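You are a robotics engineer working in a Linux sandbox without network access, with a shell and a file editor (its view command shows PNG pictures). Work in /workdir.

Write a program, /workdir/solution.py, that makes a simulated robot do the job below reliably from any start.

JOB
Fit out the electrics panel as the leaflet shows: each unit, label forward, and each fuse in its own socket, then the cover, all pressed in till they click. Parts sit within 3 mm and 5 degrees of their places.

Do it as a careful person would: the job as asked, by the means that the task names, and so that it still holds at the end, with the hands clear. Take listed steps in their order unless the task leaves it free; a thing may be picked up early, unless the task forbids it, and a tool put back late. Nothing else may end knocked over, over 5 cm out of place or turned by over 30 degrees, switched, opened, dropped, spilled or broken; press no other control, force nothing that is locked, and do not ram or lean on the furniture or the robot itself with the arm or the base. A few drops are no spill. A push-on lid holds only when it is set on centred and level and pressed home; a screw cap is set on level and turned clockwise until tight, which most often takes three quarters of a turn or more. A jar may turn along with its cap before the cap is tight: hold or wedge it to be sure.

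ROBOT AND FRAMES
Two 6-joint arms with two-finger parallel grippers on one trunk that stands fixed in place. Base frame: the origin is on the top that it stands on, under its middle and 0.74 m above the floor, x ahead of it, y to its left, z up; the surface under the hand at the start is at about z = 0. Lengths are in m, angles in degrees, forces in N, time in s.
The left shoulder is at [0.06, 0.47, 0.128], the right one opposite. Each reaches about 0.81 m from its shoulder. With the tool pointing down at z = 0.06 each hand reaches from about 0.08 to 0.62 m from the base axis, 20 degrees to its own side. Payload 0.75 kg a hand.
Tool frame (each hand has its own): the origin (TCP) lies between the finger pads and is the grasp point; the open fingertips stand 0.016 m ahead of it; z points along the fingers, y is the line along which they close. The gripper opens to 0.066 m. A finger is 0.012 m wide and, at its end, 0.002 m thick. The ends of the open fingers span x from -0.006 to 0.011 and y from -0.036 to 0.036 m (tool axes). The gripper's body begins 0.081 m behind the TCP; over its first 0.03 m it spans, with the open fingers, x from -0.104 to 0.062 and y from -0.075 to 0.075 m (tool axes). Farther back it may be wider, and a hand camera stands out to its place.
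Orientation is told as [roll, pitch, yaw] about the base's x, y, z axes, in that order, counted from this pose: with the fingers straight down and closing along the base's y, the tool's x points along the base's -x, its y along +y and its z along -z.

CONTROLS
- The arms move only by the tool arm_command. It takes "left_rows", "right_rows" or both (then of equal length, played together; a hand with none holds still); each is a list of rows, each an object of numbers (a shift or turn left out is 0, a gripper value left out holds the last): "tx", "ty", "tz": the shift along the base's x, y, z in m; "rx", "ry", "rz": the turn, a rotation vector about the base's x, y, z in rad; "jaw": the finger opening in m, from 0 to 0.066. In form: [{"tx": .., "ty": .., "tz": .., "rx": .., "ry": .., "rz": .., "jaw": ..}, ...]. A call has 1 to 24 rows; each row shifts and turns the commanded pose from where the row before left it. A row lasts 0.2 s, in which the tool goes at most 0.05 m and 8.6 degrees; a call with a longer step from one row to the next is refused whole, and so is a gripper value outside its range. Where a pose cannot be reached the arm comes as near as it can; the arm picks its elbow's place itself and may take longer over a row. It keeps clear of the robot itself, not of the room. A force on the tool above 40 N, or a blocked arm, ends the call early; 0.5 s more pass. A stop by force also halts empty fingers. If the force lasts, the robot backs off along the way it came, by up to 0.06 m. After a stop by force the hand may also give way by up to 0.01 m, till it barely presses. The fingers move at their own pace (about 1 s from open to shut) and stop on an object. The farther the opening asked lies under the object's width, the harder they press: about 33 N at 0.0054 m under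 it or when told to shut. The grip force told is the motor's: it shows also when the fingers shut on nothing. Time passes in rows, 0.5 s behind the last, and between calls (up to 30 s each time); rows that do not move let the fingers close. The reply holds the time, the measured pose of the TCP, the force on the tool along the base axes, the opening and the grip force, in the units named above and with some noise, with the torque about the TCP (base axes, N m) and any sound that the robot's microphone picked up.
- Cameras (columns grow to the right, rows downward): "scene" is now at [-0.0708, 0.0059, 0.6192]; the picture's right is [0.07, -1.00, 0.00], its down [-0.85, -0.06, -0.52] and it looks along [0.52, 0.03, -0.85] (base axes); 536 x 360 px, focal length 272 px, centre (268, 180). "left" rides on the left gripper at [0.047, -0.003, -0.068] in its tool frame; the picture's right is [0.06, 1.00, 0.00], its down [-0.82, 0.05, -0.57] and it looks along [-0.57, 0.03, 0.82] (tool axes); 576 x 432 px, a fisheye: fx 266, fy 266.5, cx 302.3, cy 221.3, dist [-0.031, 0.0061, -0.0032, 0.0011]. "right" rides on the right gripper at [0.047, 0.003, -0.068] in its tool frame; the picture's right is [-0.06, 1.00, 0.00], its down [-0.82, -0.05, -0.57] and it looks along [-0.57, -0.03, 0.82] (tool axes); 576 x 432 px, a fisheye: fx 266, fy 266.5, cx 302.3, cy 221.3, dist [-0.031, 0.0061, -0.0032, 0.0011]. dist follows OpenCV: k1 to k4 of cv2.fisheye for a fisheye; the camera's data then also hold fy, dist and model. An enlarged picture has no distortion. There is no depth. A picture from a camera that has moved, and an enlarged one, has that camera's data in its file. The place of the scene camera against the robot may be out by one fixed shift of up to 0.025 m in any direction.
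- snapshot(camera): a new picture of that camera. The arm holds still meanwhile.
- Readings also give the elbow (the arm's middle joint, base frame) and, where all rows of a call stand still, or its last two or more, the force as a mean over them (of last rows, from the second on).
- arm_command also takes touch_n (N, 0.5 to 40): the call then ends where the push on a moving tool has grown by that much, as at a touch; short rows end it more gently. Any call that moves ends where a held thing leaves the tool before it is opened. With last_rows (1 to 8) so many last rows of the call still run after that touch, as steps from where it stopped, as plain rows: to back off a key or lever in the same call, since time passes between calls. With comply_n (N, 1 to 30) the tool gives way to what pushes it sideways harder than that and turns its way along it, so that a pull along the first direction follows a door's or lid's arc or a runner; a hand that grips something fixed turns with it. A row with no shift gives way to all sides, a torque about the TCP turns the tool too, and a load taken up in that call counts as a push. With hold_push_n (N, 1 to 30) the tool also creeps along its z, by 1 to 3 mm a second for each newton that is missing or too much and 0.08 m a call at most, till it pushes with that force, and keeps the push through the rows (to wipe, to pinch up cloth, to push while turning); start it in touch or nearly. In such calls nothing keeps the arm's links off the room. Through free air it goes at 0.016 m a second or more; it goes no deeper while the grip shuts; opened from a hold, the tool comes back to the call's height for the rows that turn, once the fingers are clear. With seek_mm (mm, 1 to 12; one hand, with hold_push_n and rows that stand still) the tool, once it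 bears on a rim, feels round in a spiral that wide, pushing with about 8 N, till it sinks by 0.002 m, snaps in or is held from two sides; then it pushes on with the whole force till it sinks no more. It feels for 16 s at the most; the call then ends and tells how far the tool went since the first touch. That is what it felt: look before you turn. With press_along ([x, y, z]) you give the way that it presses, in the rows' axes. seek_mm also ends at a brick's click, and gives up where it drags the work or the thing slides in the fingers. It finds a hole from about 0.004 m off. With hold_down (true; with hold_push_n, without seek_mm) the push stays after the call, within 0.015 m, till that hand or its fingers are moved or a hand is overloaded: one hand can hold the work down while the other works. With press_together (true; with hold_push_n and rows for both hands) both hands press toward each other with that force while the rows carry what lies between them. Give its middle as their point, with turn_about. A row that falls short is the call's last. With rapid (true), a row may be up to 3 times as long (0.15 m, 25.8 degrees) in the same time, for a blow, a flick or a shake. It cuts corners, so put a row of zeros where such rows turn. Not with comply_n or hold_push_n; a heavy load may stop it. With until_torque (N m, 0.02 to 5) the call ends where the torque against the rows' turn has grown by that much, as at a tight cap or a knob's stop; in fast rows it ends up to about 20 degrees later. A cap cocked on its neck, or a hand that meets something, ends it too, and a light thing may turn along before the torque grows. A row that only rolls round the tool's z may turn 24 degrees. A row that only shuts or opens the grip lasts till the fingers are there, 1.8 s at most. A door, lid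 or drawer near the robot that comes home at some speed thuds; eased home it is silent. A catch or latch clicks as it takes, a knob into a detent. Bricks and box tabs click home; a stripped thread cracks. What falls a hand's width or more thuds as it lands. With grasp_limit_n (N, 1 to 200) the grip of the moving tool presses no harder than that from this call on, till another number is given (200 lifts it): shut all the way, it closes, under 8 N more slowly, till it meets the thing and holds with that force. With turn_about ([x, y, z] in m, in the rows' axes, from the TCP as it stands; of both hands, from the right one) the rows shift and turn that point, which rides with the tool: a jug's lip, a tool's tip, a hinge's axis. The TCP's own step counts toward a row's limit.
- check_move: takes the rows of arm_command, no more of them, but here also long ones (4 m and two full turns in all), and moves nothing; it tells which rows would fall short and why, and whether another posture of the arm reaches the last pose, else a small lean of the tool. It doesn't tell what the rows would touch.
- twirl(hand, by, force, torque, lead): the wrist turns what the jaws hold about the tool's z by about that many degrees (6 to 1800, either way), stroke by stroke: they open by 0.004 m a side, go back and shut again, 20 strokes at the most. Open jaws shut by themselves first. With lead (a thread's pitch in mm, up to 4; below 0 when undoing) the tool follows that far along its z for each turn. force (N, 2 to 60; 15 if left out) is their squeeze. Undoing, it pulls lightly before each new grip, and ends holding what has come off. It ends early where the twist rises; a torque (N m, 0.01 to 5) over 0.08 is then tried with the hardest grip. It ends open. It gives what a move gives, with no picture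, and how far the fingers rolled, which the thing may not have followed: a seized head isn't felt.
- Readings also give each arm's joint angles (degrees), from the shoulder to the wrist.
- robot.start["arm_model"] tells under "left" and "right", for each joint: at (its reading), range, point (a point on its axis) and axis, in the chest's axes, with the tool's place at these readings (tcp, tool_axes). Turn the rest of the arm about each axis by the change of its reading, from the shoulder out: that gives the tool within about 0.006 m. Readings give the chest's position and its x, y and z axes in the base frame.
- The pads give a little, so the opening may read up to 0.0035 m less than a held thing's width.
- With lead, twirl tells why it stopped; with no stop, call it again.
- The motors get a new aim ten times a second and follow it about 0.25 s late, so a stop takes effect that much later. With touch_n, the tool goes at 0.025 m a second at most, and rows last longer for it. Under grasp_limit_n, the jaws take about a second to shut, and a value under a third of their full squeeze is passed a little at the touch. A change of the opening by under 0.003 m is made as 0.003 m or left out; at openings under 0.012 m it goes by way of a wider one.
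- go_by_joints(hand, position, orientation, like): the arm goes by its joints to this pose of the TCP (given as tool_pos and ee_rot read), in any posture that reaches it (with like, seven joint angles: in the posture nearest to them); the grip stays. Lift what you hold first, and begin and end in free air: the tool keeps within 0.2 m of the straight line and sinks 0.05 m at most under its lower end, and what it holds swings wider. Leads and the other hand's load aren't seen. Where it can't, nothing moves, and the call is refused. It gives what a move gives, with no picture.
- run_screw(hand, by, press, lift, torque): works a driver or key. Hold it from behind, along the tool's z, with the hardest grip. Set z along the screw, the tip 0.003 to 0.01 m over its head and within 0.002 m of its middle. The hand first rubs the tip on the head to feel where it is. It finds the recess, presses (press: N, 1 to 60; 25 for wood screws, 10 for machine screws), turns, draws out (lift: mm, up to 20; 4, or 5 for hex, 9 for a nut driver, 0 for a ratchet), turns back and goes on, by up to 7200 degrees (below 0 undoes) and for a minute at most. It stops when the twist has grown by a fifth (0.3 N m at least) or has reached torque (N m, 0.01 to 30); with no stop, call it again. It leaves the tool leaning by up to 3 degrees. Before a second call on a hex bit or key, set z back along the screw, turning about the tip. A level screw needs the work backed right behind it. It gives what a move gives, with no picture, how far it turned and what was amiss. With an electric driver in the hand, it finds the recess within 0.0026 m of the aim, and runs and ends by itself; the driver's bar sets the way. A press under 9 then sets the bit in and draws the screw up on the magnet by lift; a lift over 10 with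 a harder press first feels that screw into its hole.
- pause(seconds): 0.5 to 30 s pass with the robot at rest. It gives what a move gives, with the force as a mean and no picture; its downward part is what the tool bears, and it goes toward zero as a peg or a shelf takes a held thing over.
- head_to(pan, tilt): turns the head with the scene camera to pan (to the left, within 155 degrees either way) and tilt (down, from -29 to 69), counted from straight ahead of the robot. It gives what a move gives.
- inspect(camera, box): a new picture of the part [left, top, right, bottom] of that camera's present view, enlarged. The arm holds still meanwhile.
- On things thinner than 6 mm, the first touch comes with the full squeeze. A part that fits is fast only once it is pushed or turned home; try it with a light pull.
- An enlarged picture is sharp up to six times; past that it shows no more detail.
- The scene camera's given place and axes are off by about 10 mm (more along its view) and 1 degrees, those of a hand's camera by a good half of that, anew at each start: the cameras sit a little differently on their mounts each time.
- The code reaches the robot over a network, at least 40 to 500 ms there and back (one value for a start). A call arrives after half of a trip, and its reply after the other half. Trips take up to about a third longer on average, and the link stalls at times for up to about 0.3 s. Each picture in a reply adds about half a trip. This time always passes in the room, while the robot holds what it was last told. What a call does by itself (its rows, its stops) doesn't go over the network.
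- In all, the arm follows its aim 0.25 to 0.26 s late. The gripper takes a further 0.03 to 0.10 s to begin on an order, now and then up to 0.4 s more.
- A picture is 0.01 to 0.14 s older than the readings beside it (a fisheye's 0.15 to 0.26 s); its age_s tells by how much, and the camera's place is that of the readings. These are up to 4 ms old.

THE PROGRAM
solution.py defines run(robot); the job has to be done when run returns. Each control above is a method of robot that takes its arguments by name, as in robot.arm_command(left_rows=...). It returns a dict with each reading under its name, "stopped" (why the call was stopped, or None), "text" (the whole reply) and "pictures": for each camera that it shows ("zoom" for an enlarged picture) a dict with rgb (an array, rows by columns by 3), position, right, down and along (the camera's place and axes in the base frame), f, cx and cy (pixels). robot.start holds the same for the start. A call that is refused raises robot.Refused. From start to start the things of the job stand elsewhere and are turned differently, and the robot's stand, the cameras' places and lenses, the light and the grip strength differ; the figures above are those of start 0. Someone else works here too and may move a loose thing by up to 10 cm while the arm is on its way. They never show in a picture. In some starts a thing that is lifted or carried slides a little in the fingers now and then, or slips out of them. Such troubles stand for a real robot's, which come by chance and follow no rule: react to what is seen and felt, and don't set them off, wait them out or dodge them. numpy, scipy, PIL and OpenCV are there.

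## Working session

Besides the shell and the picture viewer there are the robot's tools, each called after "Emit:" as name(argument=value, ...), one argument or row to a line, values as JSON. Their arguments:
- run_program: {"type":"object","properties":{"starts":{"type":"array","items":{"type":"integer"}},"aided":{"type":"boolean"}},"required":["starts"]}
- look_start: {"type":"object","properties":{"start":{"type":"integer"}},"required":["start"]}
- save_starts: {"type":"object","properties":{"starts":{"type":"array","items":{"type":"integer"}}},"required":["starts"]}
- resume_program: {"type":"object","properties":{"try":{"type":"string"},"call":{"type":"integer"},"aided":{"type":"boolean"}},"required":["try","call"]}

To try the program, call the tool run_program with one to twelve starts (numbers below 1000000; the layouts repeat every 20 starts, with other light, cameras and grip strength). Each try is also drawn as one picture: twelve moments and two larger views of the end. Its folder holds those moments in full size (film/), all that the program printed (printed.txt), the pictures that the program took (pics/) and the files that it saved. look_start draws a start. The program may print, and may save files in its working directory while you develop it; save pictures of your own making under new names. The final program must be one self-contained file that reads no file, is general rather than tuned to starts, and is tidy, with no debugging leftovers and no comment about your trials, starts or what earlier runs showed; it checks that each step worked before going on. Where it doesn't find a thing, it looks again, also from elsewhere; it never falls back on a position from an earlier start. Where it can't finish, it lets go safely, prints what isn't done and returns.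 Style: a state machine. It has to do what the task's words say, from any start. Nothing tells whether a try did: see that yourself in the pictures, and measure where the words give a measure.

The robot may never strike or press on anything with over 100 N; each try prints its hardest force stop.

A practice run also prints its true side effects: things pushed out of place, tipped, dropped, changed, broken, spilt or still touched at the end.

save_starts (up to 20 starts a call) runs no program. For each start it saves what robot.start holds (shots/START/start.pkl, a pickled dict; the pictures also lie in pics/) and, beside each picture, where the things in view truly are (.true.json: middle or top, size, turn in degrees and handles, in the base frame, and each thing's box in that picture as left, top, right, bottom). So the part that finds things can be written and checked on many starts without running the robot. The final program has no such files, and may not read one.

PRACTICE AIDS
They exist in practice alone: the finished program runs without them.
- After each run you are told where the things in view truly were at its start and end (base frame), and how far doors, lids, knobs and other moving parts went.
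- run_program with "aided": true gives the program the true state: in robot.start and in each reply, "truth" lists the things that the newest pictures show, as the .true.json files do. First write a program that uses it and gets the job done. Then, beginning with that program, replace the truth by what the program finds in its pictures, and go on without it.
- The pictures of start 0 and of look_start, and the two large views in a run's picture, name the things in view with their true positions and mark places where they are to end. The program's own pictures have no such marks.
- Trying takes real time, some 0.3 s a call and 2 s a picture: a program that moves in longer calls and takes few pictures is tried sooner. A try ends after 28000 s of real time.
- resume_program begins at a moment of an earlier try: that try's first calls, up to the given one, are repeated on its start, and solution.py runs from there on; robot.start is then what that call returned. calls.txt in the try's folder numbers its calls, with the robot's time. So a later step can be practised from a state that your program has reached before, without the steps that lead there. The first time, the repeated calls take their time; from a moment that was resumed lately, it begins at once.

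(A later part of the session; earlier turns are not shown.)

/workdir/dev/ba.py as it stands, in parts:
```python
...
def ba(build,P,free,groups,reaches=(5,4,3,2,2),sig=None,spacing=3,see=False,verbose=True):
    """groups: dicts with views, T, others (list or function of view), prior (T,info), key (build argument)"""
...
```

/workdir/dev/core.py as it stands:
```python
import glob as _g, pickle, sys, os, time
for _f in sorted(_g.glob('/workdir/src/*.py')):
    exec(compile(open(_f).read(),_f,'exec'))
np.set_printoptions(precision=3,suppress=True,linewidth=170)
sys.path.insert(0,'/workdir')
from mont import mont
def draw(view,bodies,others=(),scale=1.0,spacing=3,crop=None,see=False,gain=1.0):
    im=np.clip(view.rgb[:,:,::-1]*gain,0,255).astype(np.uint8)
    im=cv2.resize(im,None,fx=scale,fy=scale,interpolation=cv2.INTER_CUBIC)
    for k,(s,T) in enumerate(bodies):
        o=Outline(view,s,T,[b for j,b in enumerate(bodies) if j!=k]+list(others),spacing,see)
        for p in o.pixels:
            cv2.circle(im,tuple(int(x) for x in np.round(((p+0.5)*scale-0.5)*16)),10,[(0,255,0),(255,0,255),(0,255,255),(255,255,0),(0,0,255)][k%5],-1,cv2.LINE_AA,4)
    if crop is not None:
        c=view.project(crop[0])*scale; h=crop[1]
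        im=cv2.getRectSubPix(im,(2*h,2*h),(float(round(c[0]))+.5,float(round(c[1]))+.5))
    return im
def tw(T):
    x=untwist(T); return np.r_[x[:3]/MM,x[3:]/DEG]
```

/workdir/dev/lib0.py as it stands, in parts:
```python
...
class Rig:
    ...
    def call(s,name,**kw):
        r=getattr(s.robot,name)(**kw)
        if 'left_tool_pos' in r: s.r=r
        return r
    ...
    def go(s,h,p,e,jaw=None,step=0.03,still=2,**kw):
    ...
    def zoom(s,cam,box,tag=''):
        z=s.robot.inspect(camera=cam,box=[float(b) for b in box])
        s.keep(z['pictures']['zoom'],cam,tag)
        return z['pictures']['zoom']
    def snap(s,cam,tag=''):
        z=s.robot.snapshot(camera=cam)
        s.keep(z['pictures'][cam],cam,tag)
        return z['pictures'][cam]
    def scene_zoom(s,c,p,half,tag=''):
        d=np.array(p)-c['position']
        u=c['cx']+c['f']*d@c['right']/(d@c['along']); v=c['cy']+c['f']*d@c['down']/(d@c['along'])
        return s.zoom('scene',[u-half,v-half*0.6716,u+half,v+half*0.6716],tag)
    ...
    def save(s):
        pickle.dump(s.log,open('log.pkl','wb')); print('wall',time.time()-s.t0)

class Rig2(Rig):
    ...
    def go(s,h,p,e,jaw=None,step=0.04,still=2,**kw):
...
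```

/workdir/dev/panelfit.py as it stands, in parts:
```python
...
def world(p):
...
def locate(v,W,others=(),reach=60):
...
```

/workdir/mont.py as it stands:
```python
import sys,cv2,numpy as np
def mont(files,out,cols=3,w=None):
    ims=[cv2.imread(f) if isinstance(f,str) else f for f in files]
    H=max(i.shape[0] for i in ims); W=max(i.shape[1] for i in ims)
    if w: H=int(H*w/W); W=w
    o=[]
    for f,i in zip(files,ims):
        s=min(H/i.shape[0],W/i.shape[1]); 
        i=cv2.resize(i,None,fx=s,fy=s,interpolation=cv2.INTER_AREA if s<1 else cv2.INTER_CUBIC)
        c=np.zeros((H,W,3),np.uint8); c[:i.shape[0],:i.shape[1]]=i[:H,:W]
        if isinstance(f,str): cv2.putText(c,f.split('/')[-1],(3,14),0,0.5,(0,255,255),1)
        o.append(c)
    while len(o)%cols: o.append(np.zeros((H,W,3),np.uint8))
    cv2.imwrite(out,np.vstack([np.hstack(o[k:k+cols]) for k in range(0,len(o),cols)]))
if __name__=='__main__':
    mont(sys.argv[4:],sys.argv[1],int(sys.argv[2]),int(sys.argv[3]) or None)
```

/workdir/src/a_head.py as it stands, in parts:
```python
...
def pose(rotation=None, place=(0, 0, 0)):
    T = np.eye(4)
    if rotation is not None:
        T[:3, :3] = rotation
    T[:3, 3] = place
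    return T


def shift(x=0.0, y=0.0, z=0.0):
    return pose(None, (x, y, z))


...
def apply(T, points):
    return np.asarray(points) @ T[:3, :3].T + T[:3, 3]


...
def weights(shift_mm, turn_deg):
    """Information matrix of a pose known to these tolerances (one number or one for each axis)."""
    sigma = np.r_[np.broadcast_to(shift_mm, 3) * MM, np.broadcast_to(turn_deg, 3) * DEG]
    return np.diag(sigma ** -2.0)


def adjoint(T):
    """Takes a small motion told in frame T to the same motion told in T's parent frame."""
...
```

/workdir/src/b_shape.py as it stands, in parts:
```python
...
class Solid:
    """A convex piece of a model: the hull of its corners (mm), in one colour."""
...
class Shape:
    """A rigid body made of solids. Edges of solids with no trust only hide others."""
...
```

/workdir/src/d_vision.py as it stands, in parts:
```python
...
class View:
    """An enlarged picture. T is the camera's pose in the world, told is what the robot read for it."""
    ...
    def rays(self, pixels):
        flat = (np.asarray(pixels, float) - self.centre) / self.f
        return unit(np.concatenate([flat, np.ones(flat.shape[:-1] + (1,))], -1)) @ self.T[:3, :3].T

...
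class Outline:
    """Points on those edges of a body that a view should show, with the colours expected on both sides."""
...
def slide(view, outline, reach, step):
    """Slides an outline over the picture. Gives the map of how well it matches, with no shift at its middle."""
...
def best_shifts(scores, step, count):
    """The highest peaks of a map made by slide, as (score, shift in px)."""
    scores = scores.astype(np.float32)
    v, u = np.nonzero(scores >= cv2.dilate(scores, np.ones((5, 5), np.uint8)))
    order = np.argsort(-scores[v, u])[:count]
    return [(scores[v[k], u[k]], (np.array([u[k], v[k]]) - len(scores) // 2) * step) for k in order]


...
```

View /workdir/tmp/m.png

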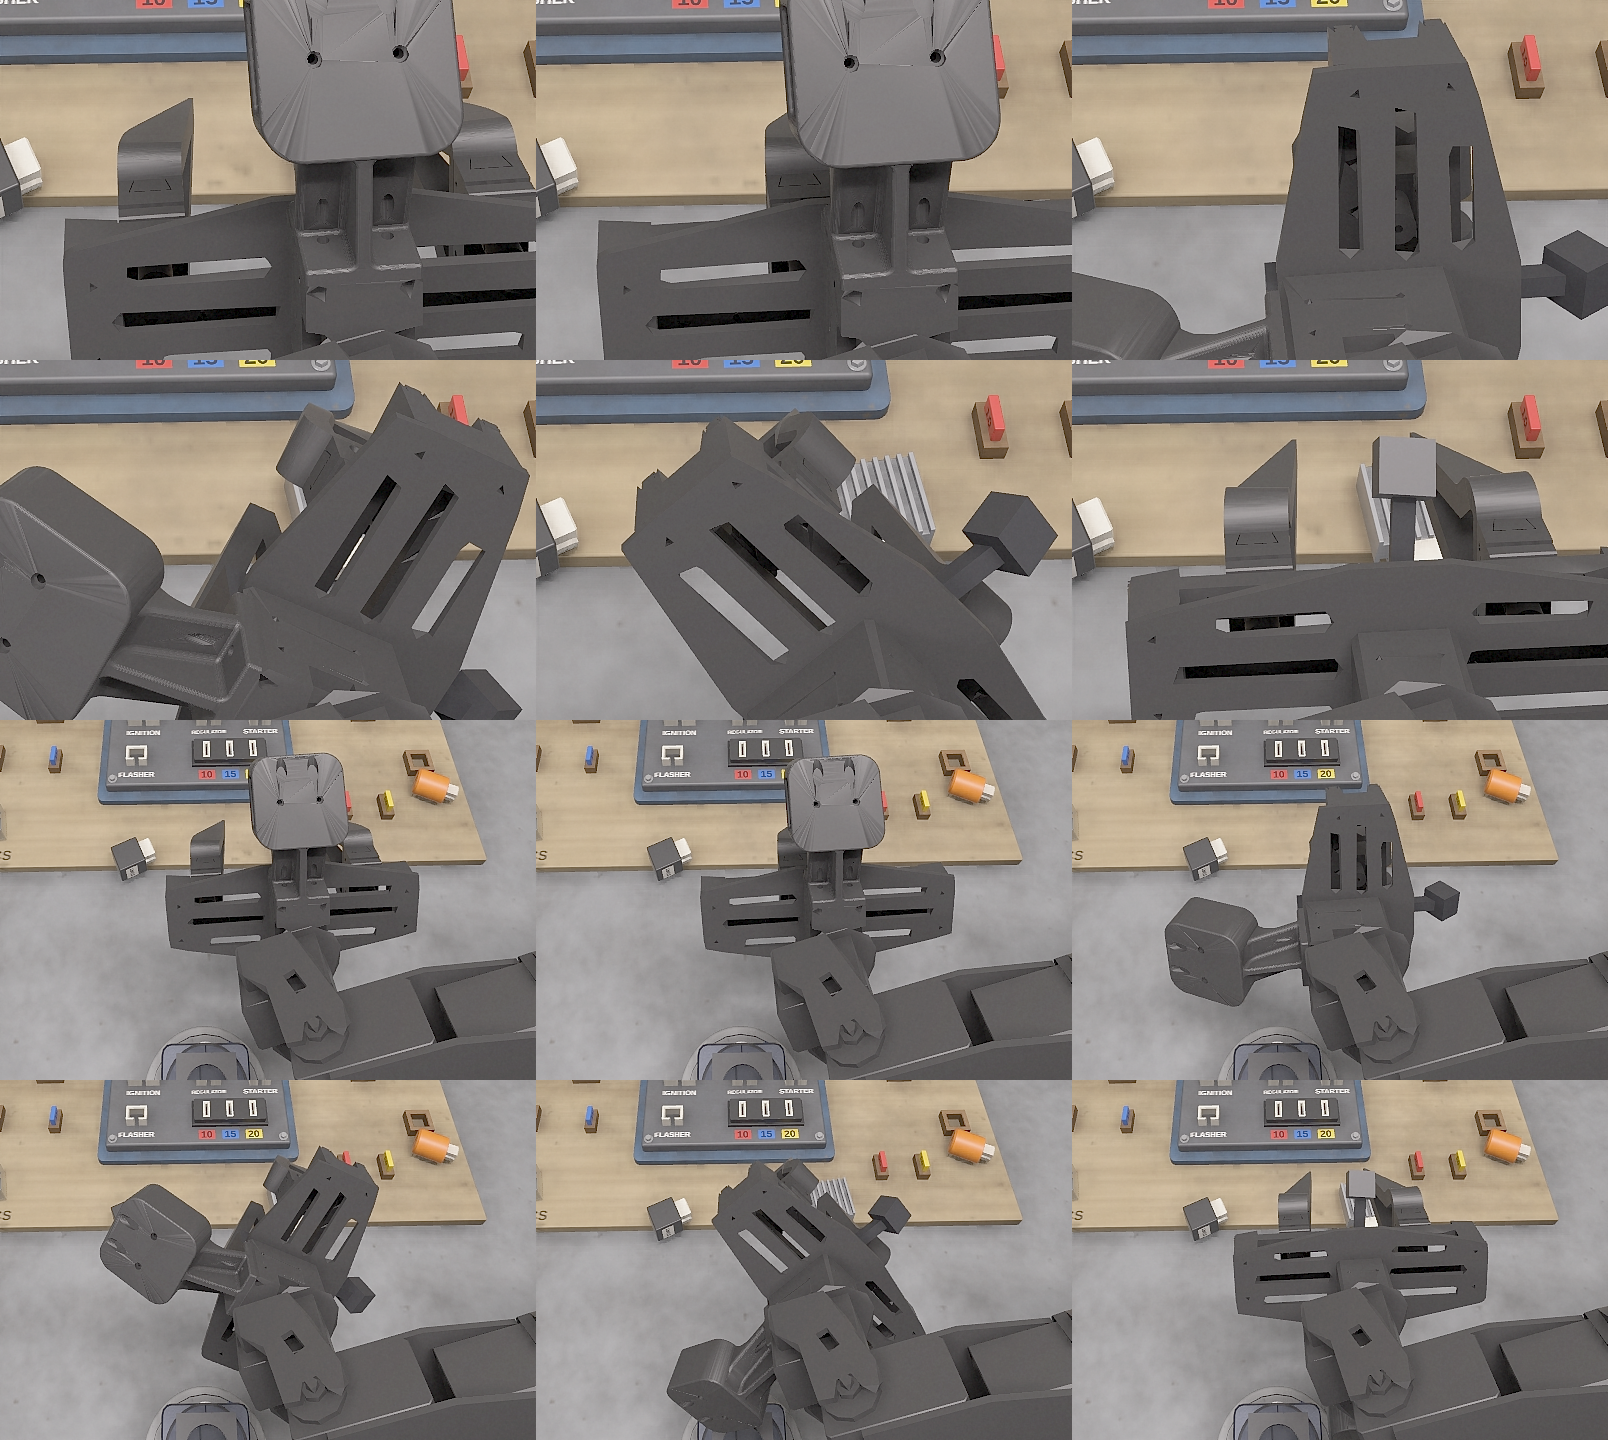

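```bash
cd /workdir; sed -i 's/^        print(f"{r\[.time_s.\]:6.1f}\(.*\)")$/        print(f"{r['"'"'time_s'"'"']:6.1f}\1",file=open("log.txt","a"))/' dev/lib0.py; grep -n "log.txt" dev/lib0.py | cut -c1-80
cat > solution.py <<'EOF'
import sys; sys.path.insert(0,'/workdir/dev')
from lib0 import *
def run(robot):
    g=Rig2(robot)
    g.go('left',[0.3,0.4,0.22],[0,0,0]); g.go('right',[0.3,-0.33,0.22],[0,0,0])
    g.call('head_to',pan=0,tilt=50)
    c=g.snap('scene')
    g.scene_zoom(c,[0.3,0,0.03],130,'board')
    h='right'
    p=np.array([0.2,0.04,0.2])
    for w,yaw in ((0.066,55),(0.0,55),(0.0,100),(0.0,145),(0.04,190),(0.04,235)):
        R=Rot.from_euler('x',60,degrees=True)*Rot.from_euler('z',yaw,degrees=True)
        R=Rot.from_euler('y',30,degrees=True)*Rot.from_euler('x',70,degrees=True)*Rot.from_euler('z',yaw-20,degrees=True)
        g.go(h,p,R,jaw=w,still=4)
        g.zoom(h,[122,0,482,360],'wide')
        z=R.apply([0,0,-1])
        g.scene_zoom(c,p-0.03*z,50,'finger')
        g.scene_zoom(c,p-0.09*z,120,'hand')
    g.save()
EOF
cat > dev/t3.py <<'EOF'
import sys; sys.path.insert(0,'/workdir/dev')
from core import *
L=pickle.load(open('runs/007_start0/log.pkl','rb'))
g=lambda e:(255*(e['pic']['rgb'][:,:,::-1]/255.)**0.6).astype(np.uint8)
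mont([g(e) for e in L if e['tag'] in('finger',)]+[g(e) for e in L if e['tag'] in('hand',)],'tmp/m.png',3)
L=pickle.load(open('runs/006_start0/log.pkl','rb'))
mont([g(e) for e in L if e['tag'] in('own','ownnear')][10:16],'tmp/m2.png',3)
EOF
```

```text
28:        print(f"{r['time_s']:6.1f} {h[0]} {tag} -> {np.array(r[h+'_tool_pos']
```

Emit:
run_program(
  starts=[0],
  aided=true,
)

```text
start 0: the program ran to its end; ended at 38 s after 29 calls; force stops 0; side effects: none; picture: runs/007_start0/film.png
truly, at the start (base frame, m): ignition unit middle [0.422, -0.261, 0.026], turned 123.0 degrees; voltage regulator middle [0.215, -0.098, 0.026], turned 97.0 degrees; starter relay middle [0.207, 0.067, 0.028], turned -159.0 degrees; flasher relay middle [0.282, -0.262, 0.029], turned 155.0 degrees; red fuse middle [0.264, -0.16, 0.029], turned -90.0 degrees; blue fuse middle [0.329, 0.165, 0.029], turned -90.0 degrees; yellow fuse middle [0.264, -0.205, 0.029], turned -90.0 degrees; fuse cover middle [0.241, 0.252, 0.026], turned -76.0 degrees; electrics panel middle [0.345, 0.0, 0.034], turned -90.0 degrees; electrics board middle [0.344, 0.0, 0.014], turned -90.0 degrees; electrics leaflet middle [0.611, -0.107, 0.133], turned -90.0 degrees
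truly, at the end (base frame, m): ignition unit middle [0.422, -0.261, 0.026], turned 123.0 degrees; voltage regulator middle [0.215, -0.098, 0.026], turned 97.0 degrees; starter relay middle [0.207, 0.067, 0.028], turned -159.0 degrees; flasher relay middle [0.282, -0.262, 0.029], turned 155.0 degrees; red fuse middle [0.264, -0.16, 0.029], turned -90.0 degrees; blue fuse middle [0.329, 0.165, 0.029], turned -90.0 degrees; yellow fuse middle [0.264, -0.205, 0.029], turned -90.0 degrees; fuse cover middle [0.241, 0.252, 0.026], turned -76.0 degrees; electrics panel middle [0.345, 0.0, 0.034], turned -90.0 degrees; electrics board middle [0.344, 0.0, 0.014], turned -90.0 degrees; electrics leaflet middle [0.611, -0.107, 0.133], turned -90.0 degrees
wall 29.135336875915527
```

```bash
cd /workdir; python3 dev/t3.py; tail -6 runs/007_start0/log.txt
```

```text
  11.9 r go [0.2  0.04 0.2 ] -> [198.7  35.2 197.4] [72.1, -3.2, 10.6] F[-3.5, -5.7, 0.3] w0.066  q[61.8, 8.8, 0.0, 112.7, 102.7, 36.8, -32.4]
  16.6 r go [0.2  0.04 0.2 ] -> [198.8  36.2 198.4] [72.2, -3.0, 10.6] F[-2.2, -4.3, 0.7] w0.0  q[61.8, 8.9, 0.0, 112.4, 102.7, 36.8, -32.2]
  21.6 r go [0.2  0.04 0.2 ] -> [198.5  37.8 199. ] [65.5, -45.5, 28.1] F[-2.8, -3.4, 1.0] w0.0  q[61.7, 9.3, 0.0, 112.3, 103.6, 37.7, -78.3]
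  26.6 r go [0.2  0.04 0.2 ] -> [197.8  36.8 196.9] [-8.3, -72.4, 109.5] F[-3.0, -4.5, 0.0] w0.0  q[61.5, 9.5, 0.0, 112.1, 102.2, 38.2, -121.9]
  31.7 r go [0.2  0.04 0.2 ] -> [198.3  36.9 197.3] [-66.6, -39.7, 175.8] F[-0.9, -2.4, 0.7] w0.04  q[61.3, 9.6, 0.0, 111.6, 100.8, 38.5, -165.9]
  35.2 r go [0.2  0.04 0.2 ] -> [197.6  36.8 196.5] [-68.6, -29.5, -179.2] F[-2.1, -5.2, 0.1] w0.04  q[61.3, 9.6, 0.0, 111.2, 99.1, 38.4, -175.5]
```

View /workdir/tmp/m.png

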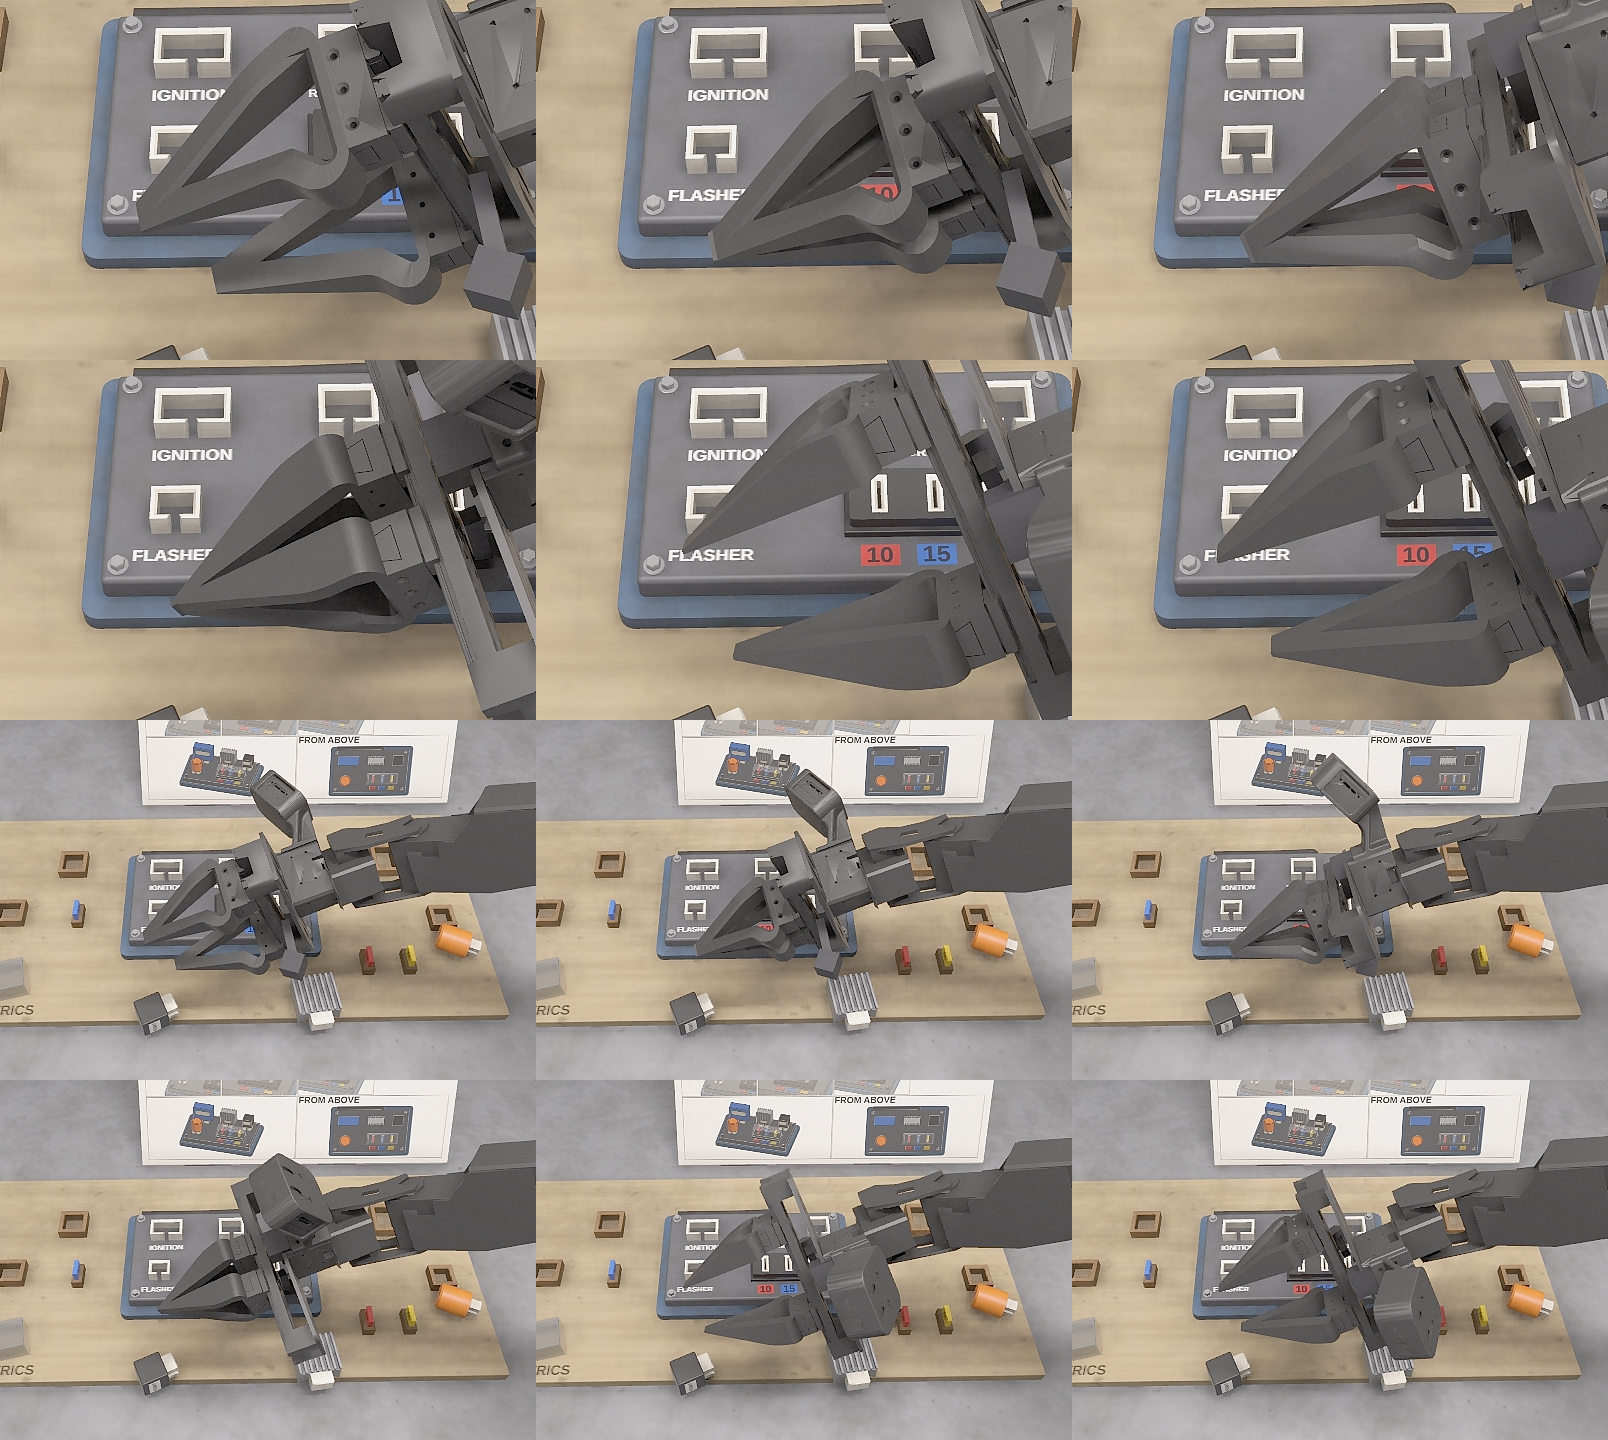

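View /workdir/tmp/m2.png

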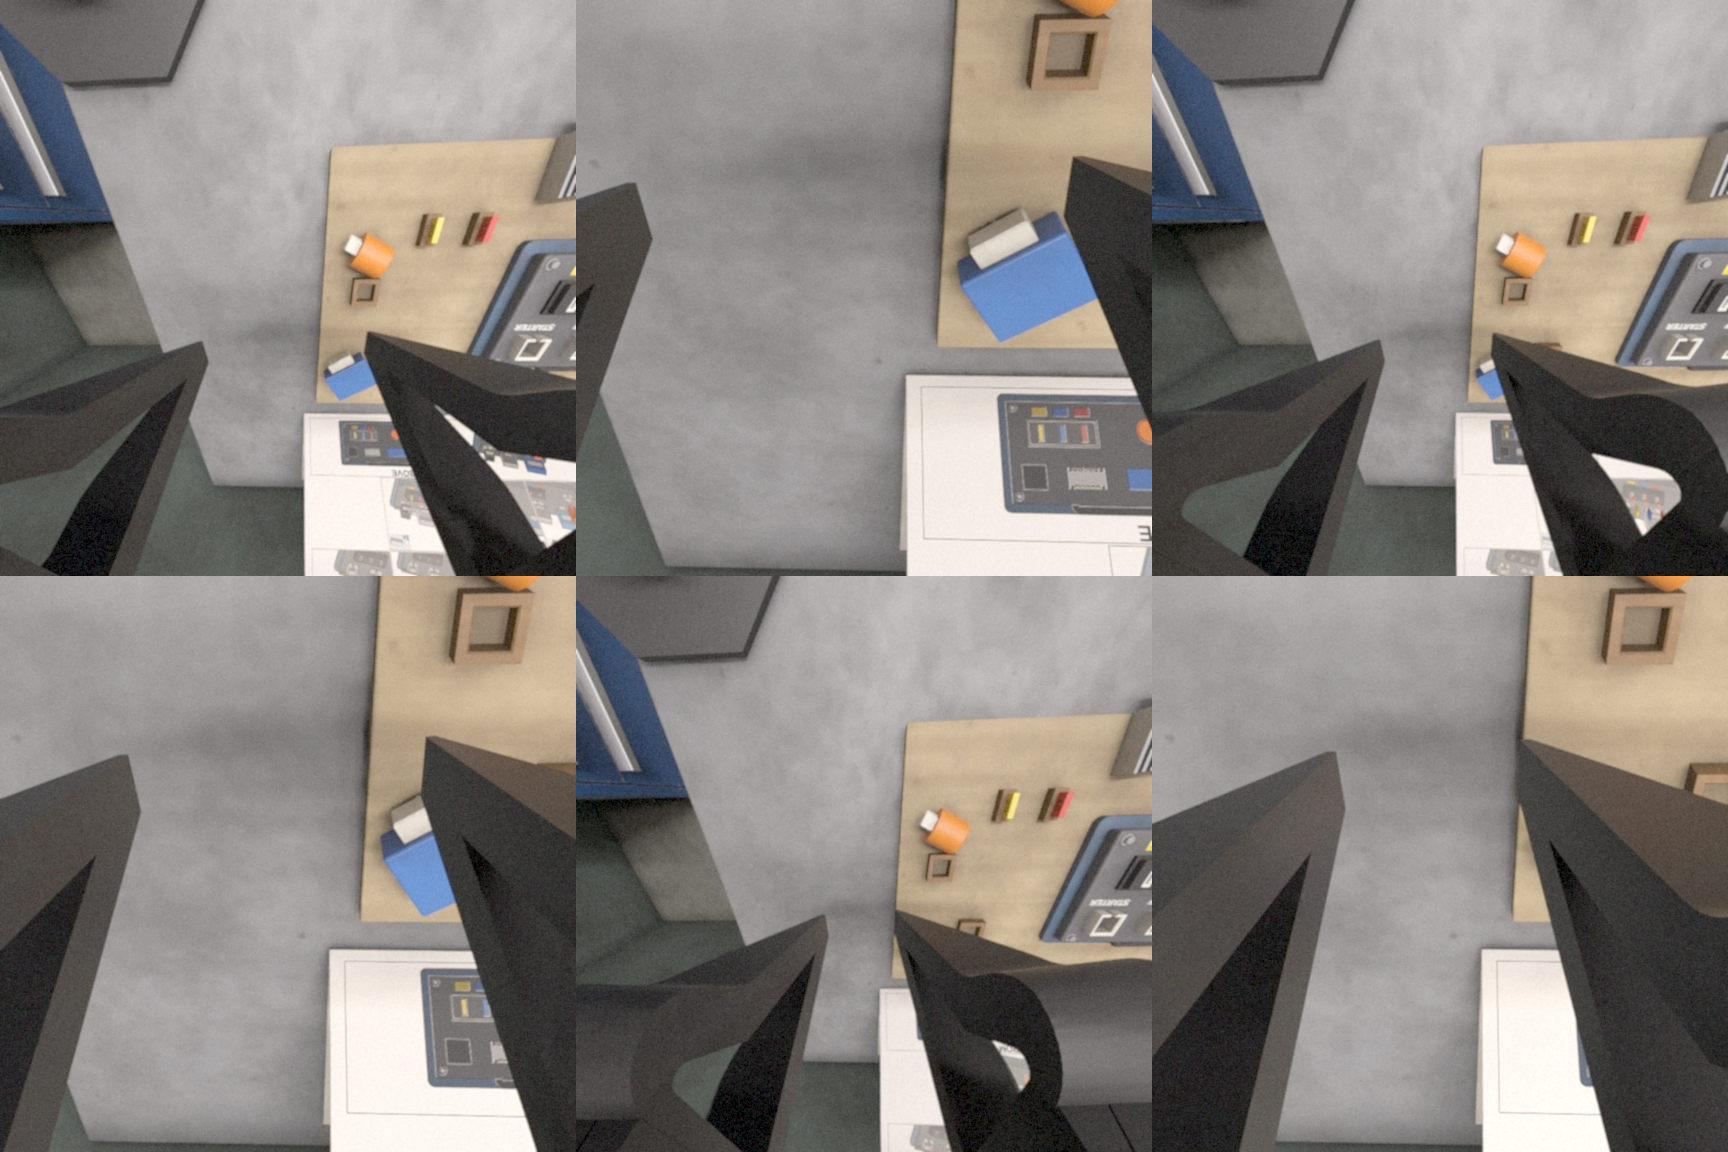

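```bash
cd /workdir; cat > dev/t4.py <<'EOF'
import sys; sys.path.insert(0,'/workdir/dev')
from panelfit import *
from ba import ba
def toolT(r,h): return pose(Rotation.from_euler('xyz',r[h+'_ee_rot'],degrees=True).as_matrix()@np.diag([-1.,1,-1]),r[h+'_tool_pos'])
F0=dict(zt=16,x0=-2,x1=6,y0=0,t=1.5,xa=-22,xb=20,gi=1.5,yo=18,xa2=-20,xb2=20,yo2=18)
GRIP=(38,38,40)
def fingers(p,w):
    g=type('P',(),p); S=[]
    for s in (1,-1):
        f=lambda pts:[(x,s*(y+w/2),z) for x,y,z in pts]
        S.append(Solid(f([(g.x0,g.y0,g.zt),(g.x1,g.y0,g.zt),(g.x0,g.y0+g.t,g.zt),(g.x1,g.y0+g.t,g.zt),(g.xa,g.gi,-35),(g.xb,g.gi,-35),(g.xa2,g.yo2,-35),(g.xb2,g.yo,-35)]),GRIP))
        S.append(Solid(f([(g.xa-1,g.gi-.5,-32),(g.xb+1,g.gi-.5,-32),(g.xa2-1,g.yo2+1,-32),(g.xb2+1,g.yo+1,-32),(-29,1.5,-48),(-29,23,-48),(31,1.5,-48),(31,23,-48),(-25,2,-75),(-25,23,-75),(28,2,-62),(28,23,-62),(20,2,-75),(20,23,-75)]),GRIP,0))
    return Shape(S)
G=[]
SKY=Shape([box(-2000,2000,-2000,2000,300,310,(150,150,150),0)])
def coarse(vs,S,T,reach,oth):
    v=vs[0]; o=Outline(v,S,T,oth,4)
    s,d=best_shifts(slide(v,o,reach,2),2,1)[0]
    r=v.rays([o.pixels.mean(0),o.pixels.mean(0)+d]); dist=np.linalg.norm(apply(T,o.local).mean(0)-v.T[:3,3])
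    return pose(None,(r[1]-r[0])*dist)@T
for d in sorted(__import__('glob').glob('runs/006_*')):
    L=pickle.load(open(d+'/log.pkl','rb'))
    for h in('left','right'):
        vs=[]
        for e in L:
            if e['cam']==h and e['tag'].startswith('own') and e['r'][h+'_gripper_width']>0.005:
                v=View(e['pic']); v.key=round(e['r'][h+'_gripper_width']*1000,1)
                v.T=inv(toolT(e['r'],h))@v.told if not vs else vs[0].T
                vs.append(v)
        T=coarse(vs[2:],fingers(F0,vs[2].key),np.eye(4),40,[(SKY,np.eye(4))])
        A=adjoint(inv(vs[0].T))
        G.append(dict(views=vs,T=T,others=[(SKY,np.eye(4))],prior=(np.eye(4),A.T@weights(4,0.5)@A),name=d+h))
n=len(G)
PP=pickle.load(open('tmp/panel.pkl','rb'))[0]; W=world(PP)
L=pickle.load(open('runs/007_start0/log.pkl','rb'))
v=View(L[1]['pic']); v.T=shift(-0.345)@v.told; T0=v.T.copy(); print(locate(v,W)); C=shift(0.345)@v.T@inv(v.told)
for e in L:
    if e['tag']=='finger':
        v=View(e['pic']); v.T=C@v.told; v.key=round(e['r']['right_gripper_width']*1000,1); T=toolT(e['r'],'right')
        G.append(dict(views=[v],T=coarse([v],fingers(F0,v.key),T,50,[(W,shift(0.345))]),others=[(W,shift(0.345))],prior=(T,weights(4,3)),name='ext'))
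F=ba(fingers,F0,list(F0),G,(16,12,10,8,6,4,3,2,2),spacing=6,sig=dict(zt=0.1))
M=[]
for g in G[:n]:
    v=g['views'][0]; M.append(tw(inv(v.T)@inv(g['T'])@v.T)); print(g['name'],M[-1])
print(np.mean(M,0),np.std(M,0))
print(G[0]['views'][0].T,G[1]['views'][0].T)
ims=[]
for g,k in[(G[0],0),(G[1],3),(G[5],6)]+[(g,0) for g in G[n:]]:
    v=g['views'][k]; ims.append(draw(v,[(fingers(F,v.key),g['T'])],gain=1.5,spacing=5))
mont(ims[:3],'tmp/a.png',3,536); mont(ims[3:],'tmp/b.png',3); cv2.imwrite('tmp/m.png',np.vstack([cv2.imread('tmp/a.png'),cv2.imread('tmp/b.png')]))
EOF
python3 dev/t4.py
```

```text
0.7866995836222829
reach 16 score 0.67 max step 4.15
reach 12 score 0.729 max step 2.1
reach 10 score 0.81 max step 0.99
reach 8 score 0.829 max step 0.26
reach 6 score 0.817 max step 0.19
reach 4 score 0.777 max step 0.15
reach 3 score 0.749 max step 0.13
reach 2 score 0.752 max step 0.05
reach 2 score 0.752 max step 0.02
zt=16.00 x0=-1.53(±0.7) x1=8.50(±0.7) y0=-0.10 t=1.60 xa=-20.37(±0.7) xb=18.22(±0.7) gi=5.14 yo=24.75 xa2=-20.98(±0.7) xb2=18.14(±0.7) yo2=24.39(±0.3)
runs/006_start0left [ 0.988  1.765  4.027  0.239  0.12  -0.452]
runs/006_start0right [0.531 2.249 0.63  0.19  0.198 0.248]
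runs/006_start1left [ -2.805  -6.538 -16.123  -0.214   0.153   0.427]
runs/006_start1right [-2.538 -0.305  4.03  -0.737  0.192 -0.677]
runs/006_start10left [-5.057 -2.125 -6.724  1.273  0.719 -0.925]
runs/006_start10right [ 3.052 -1.252 -9.638  0.156 -0.372  0.381]
runs/006_start13left [ 0.619 -1.376  7.572  0.252  0.122  0.285]
runs/006_start13right [-0.741 -2.092 -8.326 -0.407  0.061 -0.152]
runs/006_start3left [ 3.872 -0.645  7.283  0.793 -0.286  0.814]
runs/006_start3right [ 1.613 -2.173 -5.305  0.225 -0.377  0.356]
runs/006_start4left [ 1.578  1.081  0.521  0.144 -0.726  0.976]
runs/006_start4right [-2.521  4.458  4.452  1.163  0.21  -0.065]
runs/006_start5left [ 3.585  1.796  9.714 -0.17  -0.112  0.374]
runs/006_start5right [-0.218 -3.027 -6.195  0.087  0.323 -0.394]
runs/006_start7left [-1.444 -2.318 -8.919  0.307  0.517 -0.306]
runs/006_start7right [-5.342  0.251  1.664  0.495  0.141  0.059]
[-0.302 -0.641 -1.334  0.237  0.055  0.059] [2.737 2.51  7.269 0.505 0.348 0.506]
[[ 0.061 -0.817 -0.573  0.047]
 [ 0.998  0.051  0.033 -0.004]
 [ 0.002 -0.574  0.819 -0.068]
 [ 0.     0.     0.     1.   ]] [[-0.058 -0.817 -0.574  0.048]
 [ 0.998 -0.047 -0.034  0.003]
 [ 0.001 -0.575  0.818 -0.068]
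 [ 0.     0.     0.     1.   ]]
```

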